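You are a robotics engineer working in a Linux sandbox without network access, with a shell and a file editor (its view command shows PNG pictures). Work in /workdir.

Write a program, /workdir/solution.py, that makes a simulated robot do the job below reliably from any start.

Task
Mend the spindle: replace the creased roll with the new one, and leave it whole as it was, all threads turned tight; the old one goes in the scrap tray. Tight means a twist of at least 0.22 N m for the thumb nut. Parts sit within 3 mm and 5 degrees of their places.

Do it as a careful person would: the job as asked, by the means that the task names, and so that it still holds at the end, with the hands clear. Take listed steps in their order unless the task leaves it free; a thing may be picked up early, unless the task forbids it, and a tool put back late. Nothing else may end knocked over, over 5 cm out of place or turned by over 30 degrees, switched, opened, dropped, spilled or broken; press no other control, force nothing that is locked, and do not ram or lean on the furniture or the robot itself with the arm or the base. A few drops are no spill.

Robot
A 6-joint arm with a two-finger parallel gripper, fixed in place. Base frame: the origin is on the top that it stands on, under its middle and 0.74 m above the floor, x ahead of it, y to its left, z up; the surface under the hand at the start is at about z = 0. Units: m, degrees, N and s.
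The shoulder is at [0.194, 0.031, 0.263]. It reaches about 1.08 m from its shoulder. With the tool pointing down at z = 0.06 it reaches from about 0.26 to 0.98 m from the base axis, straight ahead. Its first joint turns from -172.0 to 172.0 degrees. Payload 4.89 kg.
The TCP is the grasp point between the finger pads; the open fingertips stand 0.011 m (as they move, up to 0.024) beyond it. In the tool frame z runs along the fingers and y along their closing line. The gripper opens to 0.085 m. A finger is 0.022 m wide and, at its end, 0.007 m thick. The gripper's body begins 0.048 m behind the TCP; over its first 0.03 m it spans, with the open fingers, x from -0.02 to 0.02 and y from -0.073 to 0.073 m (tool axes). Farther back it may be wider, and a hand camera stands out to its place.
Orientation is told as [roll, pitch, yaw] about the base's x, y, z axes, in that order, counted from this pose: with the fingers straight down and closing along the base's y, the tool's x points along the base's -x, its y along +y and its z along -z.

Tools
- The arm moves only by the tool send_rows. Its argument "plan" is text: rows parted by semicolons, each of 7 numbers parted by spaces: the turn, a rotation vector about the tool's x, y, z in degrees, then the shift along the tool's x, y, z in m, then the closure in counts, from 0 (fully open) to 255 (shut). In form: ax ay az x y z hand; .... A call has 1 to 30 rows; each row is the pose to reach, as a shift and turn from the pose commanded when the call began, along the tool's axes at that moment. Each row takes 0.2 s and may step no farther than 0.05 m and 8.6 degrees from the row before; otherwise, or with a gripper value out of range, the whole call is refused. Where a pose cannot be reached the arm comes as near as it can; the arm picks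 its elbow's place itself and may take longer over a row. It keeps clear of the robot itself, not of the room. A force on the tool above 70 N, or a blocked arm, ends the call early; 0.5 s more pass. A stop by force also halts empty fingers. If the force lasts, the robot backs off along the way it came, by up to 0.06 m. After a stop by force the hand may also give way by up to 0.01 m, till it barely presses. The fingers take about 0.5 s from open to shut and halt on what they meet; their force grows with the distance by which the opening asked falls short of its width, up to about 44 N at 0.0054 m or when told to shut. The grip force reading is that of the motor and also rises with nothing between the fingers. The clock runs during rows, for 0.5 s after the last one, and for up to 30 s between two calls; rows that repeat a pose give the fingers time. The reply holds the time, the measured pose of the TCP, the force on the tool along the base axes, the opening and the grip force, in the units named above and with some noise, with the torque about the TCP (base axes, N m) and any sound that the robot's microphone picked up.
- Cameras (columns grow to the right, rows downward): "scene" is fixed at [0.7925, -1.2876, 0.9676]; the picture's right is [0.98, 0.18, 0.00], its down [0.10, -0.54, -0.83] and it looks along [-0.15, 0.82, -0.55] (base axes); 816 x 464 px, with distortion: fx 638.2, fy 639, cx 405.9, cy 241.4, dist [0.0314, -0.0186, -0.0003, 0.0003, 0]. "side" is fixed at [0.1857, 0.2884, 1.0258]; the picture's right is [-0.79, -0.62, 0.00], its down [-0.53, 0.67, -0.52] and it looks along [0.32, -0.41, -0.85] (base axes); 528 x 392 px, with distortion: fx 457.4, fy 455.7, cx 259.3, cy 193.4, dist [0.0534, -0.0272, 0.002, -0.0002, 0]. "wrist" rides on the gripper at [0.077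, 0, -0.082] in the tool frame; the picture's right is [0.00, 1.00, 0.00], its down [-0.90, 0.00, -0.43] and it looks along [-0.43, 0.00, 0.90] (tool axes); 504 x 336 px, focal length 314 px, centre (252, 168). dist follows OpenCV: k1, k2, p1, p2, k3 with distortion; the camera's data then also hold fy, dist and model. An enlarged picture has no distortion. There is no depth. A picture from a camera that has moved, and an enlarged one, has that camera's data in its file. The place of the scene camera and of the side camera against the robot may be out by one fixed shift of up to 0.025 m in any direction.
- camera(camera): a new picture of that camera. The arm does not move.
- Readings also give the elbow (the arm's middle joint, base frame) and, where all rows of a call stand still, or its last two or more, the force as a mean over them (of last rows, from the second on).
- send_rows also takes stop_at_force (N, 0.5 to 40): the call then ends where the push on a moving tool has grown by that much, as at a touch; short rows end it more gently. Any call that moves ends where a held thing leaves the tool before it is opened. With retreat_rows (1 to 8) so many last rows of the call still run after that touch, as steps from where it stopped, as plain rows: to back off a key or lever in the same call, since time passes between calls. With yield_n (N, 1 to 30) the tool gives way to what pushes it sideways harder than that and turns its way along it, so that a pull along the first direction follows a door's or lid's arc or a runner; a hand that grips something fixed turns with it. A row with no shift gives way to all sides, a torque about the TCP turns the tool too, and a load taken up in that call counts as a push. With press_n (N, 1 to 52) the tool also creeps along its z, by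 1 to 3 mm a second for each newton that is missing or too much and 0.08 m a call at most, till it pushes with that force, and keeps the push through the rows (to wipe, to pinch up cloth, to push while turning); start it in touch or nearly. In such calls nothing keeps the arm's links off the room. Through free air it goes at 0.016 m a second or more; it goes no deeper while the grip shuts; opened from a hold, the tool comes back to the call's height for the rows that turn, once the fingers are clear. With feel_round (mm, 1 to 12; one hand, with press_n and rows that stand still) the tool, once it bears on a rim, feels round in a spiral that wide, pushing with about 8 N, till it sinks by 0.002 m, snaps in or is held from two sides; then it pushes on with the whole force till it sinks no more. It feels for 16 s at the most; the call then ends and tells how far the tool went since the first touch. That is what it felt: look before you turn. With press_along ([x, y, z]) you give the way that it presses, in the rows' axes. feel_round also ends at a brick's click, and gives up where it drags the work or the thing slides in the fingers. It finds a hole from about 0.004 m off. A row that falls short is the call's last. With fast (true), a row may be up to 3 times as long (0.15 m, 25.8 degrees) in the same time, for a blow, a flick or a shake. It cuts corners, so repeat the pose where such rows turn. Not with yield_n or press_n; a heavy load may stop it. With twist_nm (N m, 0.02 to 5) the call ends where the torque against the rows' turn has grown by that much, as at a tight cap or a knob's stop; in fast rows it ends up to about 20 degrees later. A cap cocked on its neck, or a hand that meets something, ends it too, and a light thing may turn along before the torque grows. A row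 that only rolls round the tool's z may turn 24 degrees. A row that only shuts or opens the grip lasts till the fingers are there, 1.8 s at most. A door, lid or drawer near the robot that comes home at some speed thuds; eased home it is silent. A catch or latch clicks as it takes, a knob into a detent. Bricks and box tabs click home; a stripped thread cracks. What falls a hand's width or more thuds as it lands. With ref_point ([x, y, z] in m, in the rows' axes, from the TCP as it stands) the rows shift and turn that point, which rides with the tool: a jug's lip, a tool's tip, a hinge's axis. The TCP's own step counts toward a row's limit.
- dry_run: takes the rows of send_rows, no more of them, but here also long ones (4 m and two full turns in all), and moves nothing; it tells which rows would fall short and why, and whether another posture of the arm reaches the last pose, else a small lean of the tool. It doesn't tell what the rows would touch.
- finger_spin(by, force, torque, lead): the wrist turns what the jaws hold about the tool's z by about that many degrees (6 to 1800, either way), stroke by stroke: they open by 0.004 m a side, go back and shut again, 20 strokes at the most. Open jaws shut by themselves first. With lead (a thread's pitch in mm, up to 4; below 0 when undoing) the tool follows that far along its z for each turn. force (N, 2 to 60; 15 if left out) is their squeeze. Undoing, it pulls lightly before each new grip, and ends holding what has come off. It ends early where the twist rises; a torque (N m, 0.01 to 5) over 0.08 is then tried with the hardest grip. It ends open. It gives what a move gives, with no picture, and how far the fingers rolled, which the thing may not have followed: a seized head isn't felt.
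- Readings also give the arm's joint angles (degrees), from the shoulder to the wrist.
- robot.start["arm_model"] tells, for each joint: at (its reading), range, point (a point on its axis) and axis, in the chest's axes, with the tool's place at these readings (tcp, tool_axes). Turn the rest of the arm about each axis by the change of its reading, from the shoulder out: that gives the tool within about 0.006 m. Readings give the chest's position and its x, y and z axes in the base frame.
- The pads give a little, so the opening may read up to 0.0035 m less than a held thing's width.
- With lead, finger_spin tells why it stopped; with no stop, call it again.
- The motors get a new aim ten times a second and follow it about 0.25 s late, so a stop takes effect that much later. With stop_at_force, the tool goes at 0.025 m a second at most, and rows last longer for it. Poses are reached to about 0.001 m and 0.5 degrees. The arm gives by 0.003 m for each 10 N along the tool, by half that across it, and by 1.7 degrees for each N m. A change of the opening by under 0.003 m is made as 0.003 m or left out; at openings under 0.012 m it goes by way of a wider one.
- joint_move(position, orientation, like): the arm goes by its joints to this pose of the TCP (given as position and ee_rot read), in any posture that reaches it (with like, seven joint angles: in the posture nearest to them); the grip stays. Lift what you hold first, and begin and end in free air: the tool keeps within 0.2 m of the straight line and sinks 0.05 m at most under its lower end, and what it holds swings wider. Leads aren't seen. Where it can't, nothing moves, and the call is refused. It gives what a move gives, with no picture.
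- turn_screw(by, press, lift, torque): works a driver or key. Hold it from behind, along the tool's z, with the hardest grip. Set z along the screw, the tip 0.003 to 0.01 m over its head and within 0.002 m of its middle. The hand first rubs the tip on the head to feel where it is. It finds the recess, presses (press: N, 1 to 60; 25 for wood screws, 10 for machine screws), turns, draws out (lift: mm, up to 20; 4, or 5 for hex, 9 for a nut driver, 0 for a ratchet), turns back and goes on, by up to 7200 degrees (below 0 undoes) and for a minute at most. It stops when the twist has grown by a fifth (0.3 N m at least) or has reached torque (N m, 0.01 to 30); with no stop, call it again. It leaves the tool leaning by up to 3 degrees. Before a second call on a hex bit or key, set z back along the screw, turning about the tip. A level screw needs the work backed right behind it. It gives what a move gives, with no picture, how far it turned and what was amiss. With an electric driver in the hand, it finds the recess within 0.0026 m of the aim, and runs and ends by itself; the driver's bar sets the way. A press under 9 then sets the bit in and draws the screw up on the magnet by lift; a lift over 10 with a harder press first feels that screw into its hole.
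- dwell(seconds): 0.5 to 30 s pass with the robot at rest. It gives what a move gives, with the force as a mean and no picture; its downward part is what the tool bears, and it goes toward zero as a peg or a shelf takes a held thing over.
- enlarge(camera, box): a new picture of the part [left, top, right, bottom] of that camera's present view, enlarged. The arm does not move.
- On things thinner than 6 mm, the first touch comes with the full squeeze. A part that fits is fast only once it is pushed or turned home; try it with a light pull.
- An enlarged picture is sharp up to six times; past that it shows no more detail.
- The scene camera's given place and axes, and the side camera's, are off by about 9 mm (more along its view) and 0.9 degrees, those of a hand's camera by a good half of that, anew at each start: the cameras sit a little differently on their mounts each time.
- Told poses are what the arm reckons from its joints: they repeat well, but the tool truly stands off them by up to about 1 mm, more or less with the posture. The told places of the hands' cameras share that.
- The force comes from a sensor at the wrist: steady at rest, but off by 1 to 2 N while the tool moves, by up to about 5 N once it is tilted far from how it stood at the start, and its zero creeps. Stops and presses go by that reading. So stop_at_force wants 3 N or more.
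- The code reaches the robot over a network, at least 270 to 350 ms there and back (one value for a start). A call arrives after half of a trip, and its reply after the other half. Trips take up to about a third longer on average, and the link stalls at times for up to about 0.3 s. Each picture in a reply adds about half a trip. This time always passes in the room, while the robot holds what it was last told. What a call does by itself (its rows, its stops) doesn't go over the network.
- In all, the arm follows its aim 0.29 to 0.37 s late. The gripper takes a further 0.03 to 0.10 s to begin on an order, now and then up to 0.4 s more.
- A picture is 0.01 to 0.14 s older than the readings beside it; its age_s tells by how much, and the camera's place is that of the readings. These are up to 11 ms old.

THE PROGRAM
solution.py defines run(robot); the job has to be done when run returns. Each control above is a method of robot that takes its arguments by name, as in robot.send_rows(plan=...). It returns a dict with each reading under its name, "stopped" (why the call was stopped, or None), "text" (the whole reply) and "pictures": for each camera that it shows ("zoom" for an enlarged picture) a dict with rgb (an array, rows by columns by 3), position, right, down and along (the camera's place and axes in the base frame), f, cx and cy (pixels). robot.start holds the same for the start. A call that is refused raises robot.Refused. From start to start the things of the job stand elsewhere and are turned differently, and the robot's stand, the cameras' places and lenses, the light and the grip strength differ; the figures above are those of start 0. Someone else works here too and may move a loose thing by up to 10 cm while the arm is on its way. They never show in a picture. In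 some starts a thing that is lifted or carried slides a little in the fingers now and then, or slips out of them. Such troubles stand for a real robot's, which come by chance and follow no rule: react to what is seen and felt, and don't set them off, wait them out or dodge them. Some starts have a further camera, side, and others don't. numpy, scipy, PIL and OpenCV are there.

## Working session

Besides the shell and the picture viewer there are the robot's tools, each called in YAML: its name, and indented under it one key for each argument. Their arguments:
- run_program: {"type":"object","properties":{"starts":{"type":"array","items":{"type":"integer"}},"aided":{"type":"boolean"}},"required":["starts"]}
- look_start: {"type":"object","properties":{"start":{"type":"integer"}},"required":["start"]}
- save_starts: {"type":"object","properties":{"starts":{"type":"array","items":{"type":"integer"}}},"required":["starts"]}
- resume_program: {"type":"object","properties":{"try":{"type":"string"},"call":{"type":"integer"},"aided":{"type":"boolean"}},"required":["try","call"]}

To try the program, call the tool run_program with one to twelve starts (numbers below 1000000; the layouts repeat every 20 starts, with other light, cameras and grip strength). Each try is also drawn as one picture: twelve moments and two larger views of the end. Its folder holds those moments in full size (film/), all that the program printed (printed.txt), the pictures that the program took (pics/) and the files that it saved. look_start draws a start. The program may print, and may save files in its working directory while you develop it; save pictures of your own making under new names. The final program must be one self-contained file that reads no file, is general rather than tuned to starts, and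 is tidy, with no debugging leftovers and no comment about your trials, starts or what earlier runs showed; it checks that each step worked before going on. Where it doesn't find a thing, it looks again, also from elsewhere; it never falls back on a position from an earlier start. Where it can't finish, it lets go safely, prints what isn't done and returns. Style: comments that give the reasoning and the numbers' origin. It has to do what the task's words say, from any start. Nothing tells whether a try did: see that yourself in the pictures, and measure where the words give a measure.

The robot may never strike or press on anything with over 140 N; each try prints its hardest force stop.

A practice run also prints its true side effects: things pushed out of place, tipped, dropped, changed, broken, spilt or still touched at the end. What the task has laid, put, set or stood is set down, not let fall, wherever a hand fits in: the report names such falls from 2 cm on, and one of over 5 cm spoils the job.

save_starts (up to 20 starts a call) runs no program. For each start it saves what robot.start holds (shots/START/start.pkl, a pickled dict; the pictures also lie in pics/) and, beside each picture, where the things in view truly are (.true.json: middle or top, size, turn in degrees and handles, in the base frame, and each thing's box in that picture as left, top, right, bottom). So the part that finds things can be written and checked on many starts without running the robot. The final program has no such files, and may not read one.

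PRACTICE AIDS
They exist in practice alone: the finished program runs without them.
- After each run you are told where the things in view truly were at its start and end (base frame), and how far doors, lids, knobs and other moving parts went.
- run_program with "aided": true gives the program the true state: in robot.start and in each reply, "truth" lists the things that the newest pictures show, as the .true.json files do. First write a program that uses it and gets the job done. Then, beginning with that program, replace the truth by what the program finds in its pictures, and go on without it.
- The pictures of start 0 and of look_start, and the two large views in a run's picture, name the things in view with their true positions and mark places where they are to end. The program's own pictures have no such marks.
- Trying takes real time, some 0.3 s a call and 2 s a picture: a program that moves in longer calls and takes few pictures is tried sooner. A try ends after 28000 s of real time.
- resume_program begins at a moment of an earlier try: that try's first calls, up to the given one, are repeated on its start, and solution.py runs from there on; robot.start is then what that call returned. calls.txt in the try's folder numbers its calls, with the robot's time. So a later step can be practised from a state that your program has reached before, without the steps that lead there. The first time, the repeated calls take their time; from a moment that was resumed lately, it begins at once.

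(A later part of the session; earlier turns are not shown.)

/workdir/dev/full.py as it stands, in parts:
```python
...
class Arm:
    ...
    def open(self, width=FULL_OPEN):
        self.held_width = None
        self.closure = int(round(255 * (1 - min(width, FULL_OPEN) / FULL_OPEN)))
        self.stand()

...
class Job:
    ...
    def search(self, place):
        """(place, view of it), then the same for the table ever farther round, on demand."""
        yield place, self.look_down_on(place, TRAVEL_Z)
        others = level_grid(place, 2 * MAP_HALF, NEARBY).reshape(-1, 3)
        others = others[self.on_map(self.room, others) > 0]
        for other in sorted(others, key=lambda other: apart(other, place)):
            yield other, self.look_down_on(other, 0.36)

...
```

run_program:
  starts: [124,125,126,127,128,129,130,131,132,133,134,135]
  aided: false

```text
start 124: the program ran to its end; ended at 875 s after 265 calls; force stops 0; side effects: none; picture: runs/049_start124/film.png
truly, at the start (base frame, m): lower flange middle [0.559, -0.219, 0.041], turned -45.0 degrees; new roll middle [0.642, -0.38, 0.06], turned -71.0 degrees; upper flange middle [0.559, -0.219, 0.153], turned -45.0 degrees; brake sleeve middle [0.559, -0.219, 0.188], turned -45.0 degrees; thumb nut middle [0.559, -0.219, 0.212], turned -45.0 degrees; creased roll middle [0.559, -0.219, 0.085], turned -45.0 degrees; film scrap top [0.915, -0.218, 0.004], turned -29.0 degrees
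truly, at the end (base frame, m): lower flange middle [0.558, -0.219, 0.04], turned -46.0 degrees; new roll middle [0.558, -0.219, 0.085], turned -33.0 degrees; upper flange middle [0.558, -0.219, 0.152], turned -43.0 degrees; brake sleeve middle [0.559, -0.219, 0.188], turned -46.0 degrees; thumb nut middle [0.559, -0.219, 0.212], turned -83.0 degrees; creased roll middle [0.922, -0.218, 0.064], turned -118.0 degrees; film scrap top [0.915, -0.218, 0.004], turned -29.0 degrees
The spindle is mended; the thumb nut took 0.44 N m.

start 125: the program ran to its end; ended at 835 s after 240 calls; force stops 0; side effects: none; picture: runs/049_start125/film.png
truly, at the start (base frame, m): lower flange middle [0.219, 0.417, 0.041], turned 45.0 degrees; new roll middle [0.275, 0.575, 0.06], turned 156.0 degrees; upper flange middle [0.219, 0.417, 0.153], turned 45.0 degrees; brake sleeve middle [0.219, 0.417, 0.188], turned 45.0 degrees; thumb nut middle [0.219, 0.417, 0.212], turned 45.0 degrees; creased roll middle [0.219, 0.417, 0.085], turned 45.0 degrees; film scrap top [0.388, 0.749, 0.004], turned 41.0 degrees
truly, at the end (base frame, m): lower flange middle [0.22, 0.417, 0.04], turned 44.0 degrees; new roll middle [0.219, 0.418, 0.085], turned 125.0 degrees; upper flange middle [0.22, 0.417, 0.152], turned 46.0 degrees; brake sleeve middle [0.219, 0.417, 0.188], turned 46.0 degrees; thumb nut middle [0.219, 0.417, 0.212], turned 2.0 degrees; creased roll middle [0.393, 0.751, 0.064], turned -55.0 degrees; film scrap top [0.388, 0.749, 0.004], turned 41.0 degrees
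The spindle is mended; the thumb nut took 0.36 N m.

start 126: the program ran to its end; ended at 581 s after 167 calls; force stops 0; side effects: none; picture: runs/049_start126/film.png
truly, at the start (base frame, m): lower flange middle [0.594, -0.184, 0.041], turned -45.0 degrees; new roll middle [0.668, -0.419, 0.06], turned -77.0 degrees; upper flange middle [0.594, -0.184, 0.153], turned -45.0 degrees; brake sleeve middle [0.594, -0.184, 0.188], turned -45.0 degrees; thumb nut middle [0.594, -0.184, 0.212], turned -45.0 degrees; creased roll middle [0.594, -0.184, 0.085], turned -45.0 degrees; film scrap top [0.947, -0.209, 0.004], turned -9.0 degrees; film spindle leaflet middle [0.554, 0.22, 0.133], turned -62.0 degrees
truly, at the end (base frame, m): 
Stopped: the arm has no room at a place of the new roll. Not done: put on the new roll; put on the upper flange; put on the brake sleeve; screw the thumb nut tight.

start 127: the program ran to its end; ended at 912 s after 288 calls; force stops 0; side effects: none; picture: runs/049_start127/film.png
truly, at the start (base frame, m): lower flange middle [0.523, -0.255, 0.041], turned -45.0 degrees; new roll middle [0.566, -0.492, 0.06], turned -158.0 degrees; upper flange middle [0.523, -0.255, 0.153], turned -45.0 degrees; brake sleeve middle [0.523, -0.255, 0.188], turned -45.0 degrees; thumb nut middle [0.523, -0.255, 0.212], turned -45.0 degrees; creased roll middle [0.523, -0.255, 0.085], turned -45.0 degrees; film scrap top [0.808, -0.412, 0.004], turned -47.0 degrees
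truly, at the end (base frame, m): lower flange middle [0.523, -0.254, 0.04], turned -45.0 degrees; new roll middle [0.524, -0.255, 0.085], turned -99.0 degrees; upper flange middle [0.524, -0.255, 0.152], turned -41.0 degrees; brake sleeve middle [0.523, -0.254, 0.188], turned 77.0 degrees; thumb nut middle [0.523, -0.255, 0.212], turned -82.0 degrees; creased roll middle [0.812, -0.41, 0.064], turned -107.0 degrees; film scrap top [0.809, -0.412, 0.004], turned -47.0 degrees; film spindle leaflet middle [0.544, 0.05, 0.133], turned -51.0 degrees
The spindle is mended; the thumb nut took 0.44 N m.

start 128: the program ran to its end; ended at 854 s after 242 calls; force stops 0; side effects: none; picture: runs/049_start128/film.png
truly, at the start (base frame, m): lower flange middle [0.559, -0.148, 0.041], turned -45.0 degrees; new roll middle [0.62, -0.338, 0.06], turned 31.0 degrees; upper flange middle [0.559, -0.148, 0.153], turned -45.0 degrees; brake sleeve middle [0.559, -0.148, 0.188], turned -45.0 degrees; thumb nut middle [0.559, -0.148, 0.212], turned -45.0 degrees; creased roll middle [0.559, -0.148, 0.085], turned -45.0 degrees; film scrap top [0.836, -0.207, 0.004], turned -22.0 degrees; film spindle leaflet middle [0.535, 0.313, 0.133], turned -41.0 degrees
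truly, at the end (base frame, m): lower flange middle [0.558, -0.149, 0.04], turned -46.0 degrees; new roll middle [0.557, -0.149, 0.085], turned 90.0 degrees; upper flange middle [0.558, -0.149, 0.152], turned -45.0 degrees; brake sleeve middle [0.559, -0.149, 0.188], turned -52.0 degrees; thumb nut middle [0.559, -0.148, 0.212], turned -77.0 degrees; creased roll middle [0.845, -0.209, 0.064], turned -156.0 degrees; film scrap top [0.836, -0.207, 0.004], turned -22.0 degrees
The spindle is mended; the thumb nut took 0.39 N m.

start 129: the program ran to its end; ended at 875 s after 259 calls; force stops 0; side effects: none; picture: runs/049_start129/film.png
truly, at the start (base frame, m): lower flange middle [0.523, -0.255, 0.041], turned -45.0 degrees; new roll middle [0.639, -0.365, 0.06], turned -55.0 degrees; upper flange middle [0.523, -0.255, 0.153], turned -45.0 degrees; brake sleeve middle [0.523, -0.255, 0.188], turned -45.0 degrees; thumb nut middle [0.523, -0.255, 0.212], turned -45.0 degrees; creased roll middle [0.523, -0.255, 0.085], turned -45.0 degrees; film scrap top [0.877, -0.439, 0.004], turned -65.0 degrees; film spindle leaflet middle [0.471, 0.208, 0.133], turned -46.0 degrees
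truly, at the end (base frame, m): lower flange middle [0.523, -0.255, 0.04], turned -45.0 degrees; new roll middle [0.524, -0.254, 0.085], turned -55.0 degrees; upper flange middle [0.524, -0.255, 0.152], turned -43.0 degrees; brake sleeve middle [0.523, -0.254, 0.188], turned -44.0 degrees; thumb nut middle [0.523, -0.255, 0.212], turned -83.0 degrees; creased roll middle [0.884, -0.437, 0.064], turned -106.0 degrees; film scrap top [0.877, -0.438, 0.004], turned -65.0 degrees
The spindle is mended; the thumb nut took 0.42 N m.

start 130: the program ran to its end; ended at 911 s after 257 calls; force stops 0; side effects: none; picture: runs/049_start130/film.png
truly, at the start (base frame, m): lower flange middle [0.453, -0.255, 0.041], turned -45.0 degrees; new roll middle [0.451, -0.483, 0.06], turned 38.0 degrees; upper flange middle [0.453, -0.255, 0.153], turned -45.0 degrees; brake sleeve middle [0.453, -0.255, 0.188], turned -45.0 degrees; thumb nut middle [0.453, -0.255, 0.212], turned -45.0 degrees; creased roll middle [0.453, -0.255, 0.085], turned -45.0 degrees; film scrap top [0.834, -0.338, 0.004], turned -35.0 degrees; film spindle leaflet middle [0.352, 0.123, 0.133], turned -39.0 degrees
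truly, at the end (base frame, m): lower flange middle [0.452, -0.255, 0.04], turned -45.0 degrees; new roll middle [0.453, -0.255, 0.085], turned 126.0 degrees; upper flange middle [0.453, -0.255, 0.152], turned -45.0 degrees; brake sleeve middle [0.453, -0.255, 0.188], turned -43.0 degrees; thumb nut middle [0.453, -0.255, 0.212], turned -87.0 degrees; creased roll middle [0.84, -0.341, 0.064], turned -107.0 degrees; film scrap top [0.834, -0.338, 0.004], turned -35.0 degrees
The spindle is mended; the thumb nut took 0.37 N m.

start 131: the program ran to its end; ended at 873 s after 257 calls; force stops 0; side effects: none; picture: runs/049_start131/film.png
truly, at the start (base frame, m): lower flange middle [0.559, -0.148, 0.041], turned -45.0 degrees; new roll middle [0.559, -0.355, 0.06], turned -34.0 degrees; upper flange middle [0.559, -0.148, 0.153], turned -45.0 degrees; brake sleeve middle [0.559, -0.148, 0.188], turned -45.0 degrees; thumb nut middle [0.559, -0.148, 0.212], turned -45.0 degrees; creased roll middle [0.559, -0.148, 0.085], turned -45.0 degrees; film scrap top [0.881, -0.228, 0.004], turned -28.0 degrees; film spindle leaflet middle [0.613, 0.168, 0.133], turned -35.0 degrees
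truly, at the end (base frame, m): lower flange middle [0.559, -0.148, 0.04], turned -45.0 degrees; new roll middle [0.559, -0.148, 0.085], turned -125.0 degrees; upper flange middle [0.558, -0.149, 0.152], turned -46.0 degrees; brake sleeve middle [0.559, -0.149, 0.188], turned -46.0 degrees; thumb nut middle [0.559, -0.148, 0.212], turned -77.0 degrees; creased roll middle [0.887, -0.227, 0.064], turned -105.0 degrees; film scrap top [0.881, -0.228, 0.004], turned -28.0 degrees; film spindle leaflet middle [0.613, 0.168, 0.133], turned -35.0 degrees
The spindle is mended; the thumb nut took 0.34 N m.

start 132: the program ran to its end; ended at 852 s after 260 calls; force stops 0; side effects: none; picture: runs/049_start132/film.png
truly, at the start (base frame, m): lower flange middle [0.45, 0.29, 0.041], turned 0.0 degrees; new roll middle [0.644, 0.207, 0.06], turned 100.0 degrees; upper flange middle [0.45, 0.29, 0.153], turned 0.0 degrees; brake sleeve middle [0.45, 0.29, 0.188], turned 0.0 degrees; thumb nut middle [0.45, 0.29, 0.212], turned 0.0 degrees; creased roll middle [0.45, 0.29, 0.085], turned 0.0 degrees; film scrap top [0.752, 0.464, 0.004], turned -24.0 degrees; film spindle leaflet middle [0.115, 0.55, 0.133], turned -17.0 degrees
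truly, at the end (base frame, m): lower flange middle [0.45, 0.29, 0.04], turned -1.0 degrees; new roll middle [0.451, 0.289, 0.085], turned 179.0 degrees; upper flange middle [0.45, 0.289, 0.152], turned -1.0 degrees; brake sleeve middle [0.45, 0.289, 0.188], turned -1.0 degrees; thumb nut middle [0.45, 0.29, 0.212], turned -37.0 degrees; creased roll middle [0.753, 0.465, 0.064], turned -83.0 degrees; film scrap top [0.752, 0.464, 0.004], turned -24.0 degrees
The spindle is mended; the thumb nut took 0.37 N m.

start 133: the program ran to its end; ended at 882 s after 269 calls; force stops 0; side effects: none; picture: runs/049_start133/film.png
truly, at the start (base frame, m): lower flange middle [0.45, 0.19, 0.041], turned 0.0 degrees; new roll middle [0.648, 0.143, 0.06], turned 96.0 degrees; upper flange middle [0.45, 0.19, 0.153], turned 0.0 degrees; brake sleeve middle [0.45, 0.19, 0.188], turned 0.0 degrees; thumb nut middle [0.45, 0.19, 0.212], turned 0.0 degrees; creased roll middle [0.45, 0.19, 0.085], turned 0.0 degrees; film scrap top [0.799, 0.373, 0.004], turned 20.0 degrees
truly, at the end (base frame, m): lower flange middle [0.45, 0.189, 0.04], turned -1.0 degrees; new roll middle [0.45, 0.188, 0.085], turned 165.0 degrees; upper flange middle [0.45, 0.189, 0.152], turned 4.0 degrees; brake sleeve middle [0.451, 0.19, 0.188], turned 1.0 degrees; thumb nut middle [0.45, 0.19, 0.212], turned -26.0 degrees; creased roll middle [0.807, 0.374, 0.064], turned -78.0 degrees; film scrap top [0.799, 0.373, 0.004], turned 20.0 degrees
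The spindle is mended; the thumb nut took 0.33 N m.

start 134: the program ran to its end; ended at 874 s after 255 calls; force stops 0; side effects: none; picture: runs/049_start134/film.png
truly, at the start (base frame, m): lower flange middle [0.523, -0.255, 0.041], turned -45.0 degrees; new roll middle [0.637, -0.361, 0.06], turned 64.0 degrees; upper flange middle [0.523, -0.255, 0.153], turned -45.0 degrees; brake sleeve middle [0.523, -0.255, 0.188], turned -45.0 degrees; thumb nut middle [0.523, -0.255, 0.212], turned -45.0 degrees; creased roll middle [0.523, -0.255, 0.085], turned -45.0 degrees; film scrap top [0.872, -0.44, 0.004], turned -73.0 degrees
truly, at the end (base frame, m): lower flange middle [0.523, -0.255, 0.04], turned -45.0 degrees; new roll middle [0.523, -0.255, 0.085], turned 62.0 degrees; upper flange middle [0.524, -0.255, 0.152], turned -43.0 degrees; brake sleeve middle [0.523, -0.254, 0.188], turned -44.0 degrees; thumb nut middle [0.523, -0.255, 0.212], turned -84.0 degrees; creased roll middle [0.875, -0.437, 0.064], turned -106.0 degrees; film scrap top [0.872, -0.44, 0.004], turned -73.0 degrees
The spindle is mended; the thumb nut took 0.33 N m.

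start 135: the program ran to its end; ended at 881 s after 265 calls; force stops 0; side effects: none; picture: runs/049_start135/film.png
truly, at the start (base frame, m): lower flange middle [0.254, 0.382, 0.041], turned 45.0 degrees; new roll middle [0.42, 0.454, 0.06], turned 80.0 degrees; upper flange middle [0.254, 0.382, 0.153], turned 45.0 degrees; brake sleeve middle [0.254, 0.382, 0.188], turned 45.0 degrees; thumb nut middle [0.254, 0.382, 0.212], turned 45.0 degrees; creased roll middle [0.254, 0.382, 0.085], turned 45.0 degrees; film scrap top [0.305, 0.732, 0.004], turned 22.0 degrees
truly, at the end (base frame, m): lower flange middle [0.255, 0.382, 0.04], turned 45.0 degrees; new roll middle [0.255, 0.381, 0.085], turned 99.0 degrees; upper flange middle [0.255, 0.382, 0.152], turned 45.0 degrees; brake sleeve middle [0.254, 0.382, 0.188], turned 44.0 degrees; thumb nut middle [0.254, 0.382, 0.212], turned -2.0 degrees; creased roll middle [0.302, 0.735, 0.064], turned -34.0 degrees; film scrap top [0.305, 0.732, 0.004], turned 22.0 degrees
The spindle is mended; the thumb nut took 0.37 N m.
```

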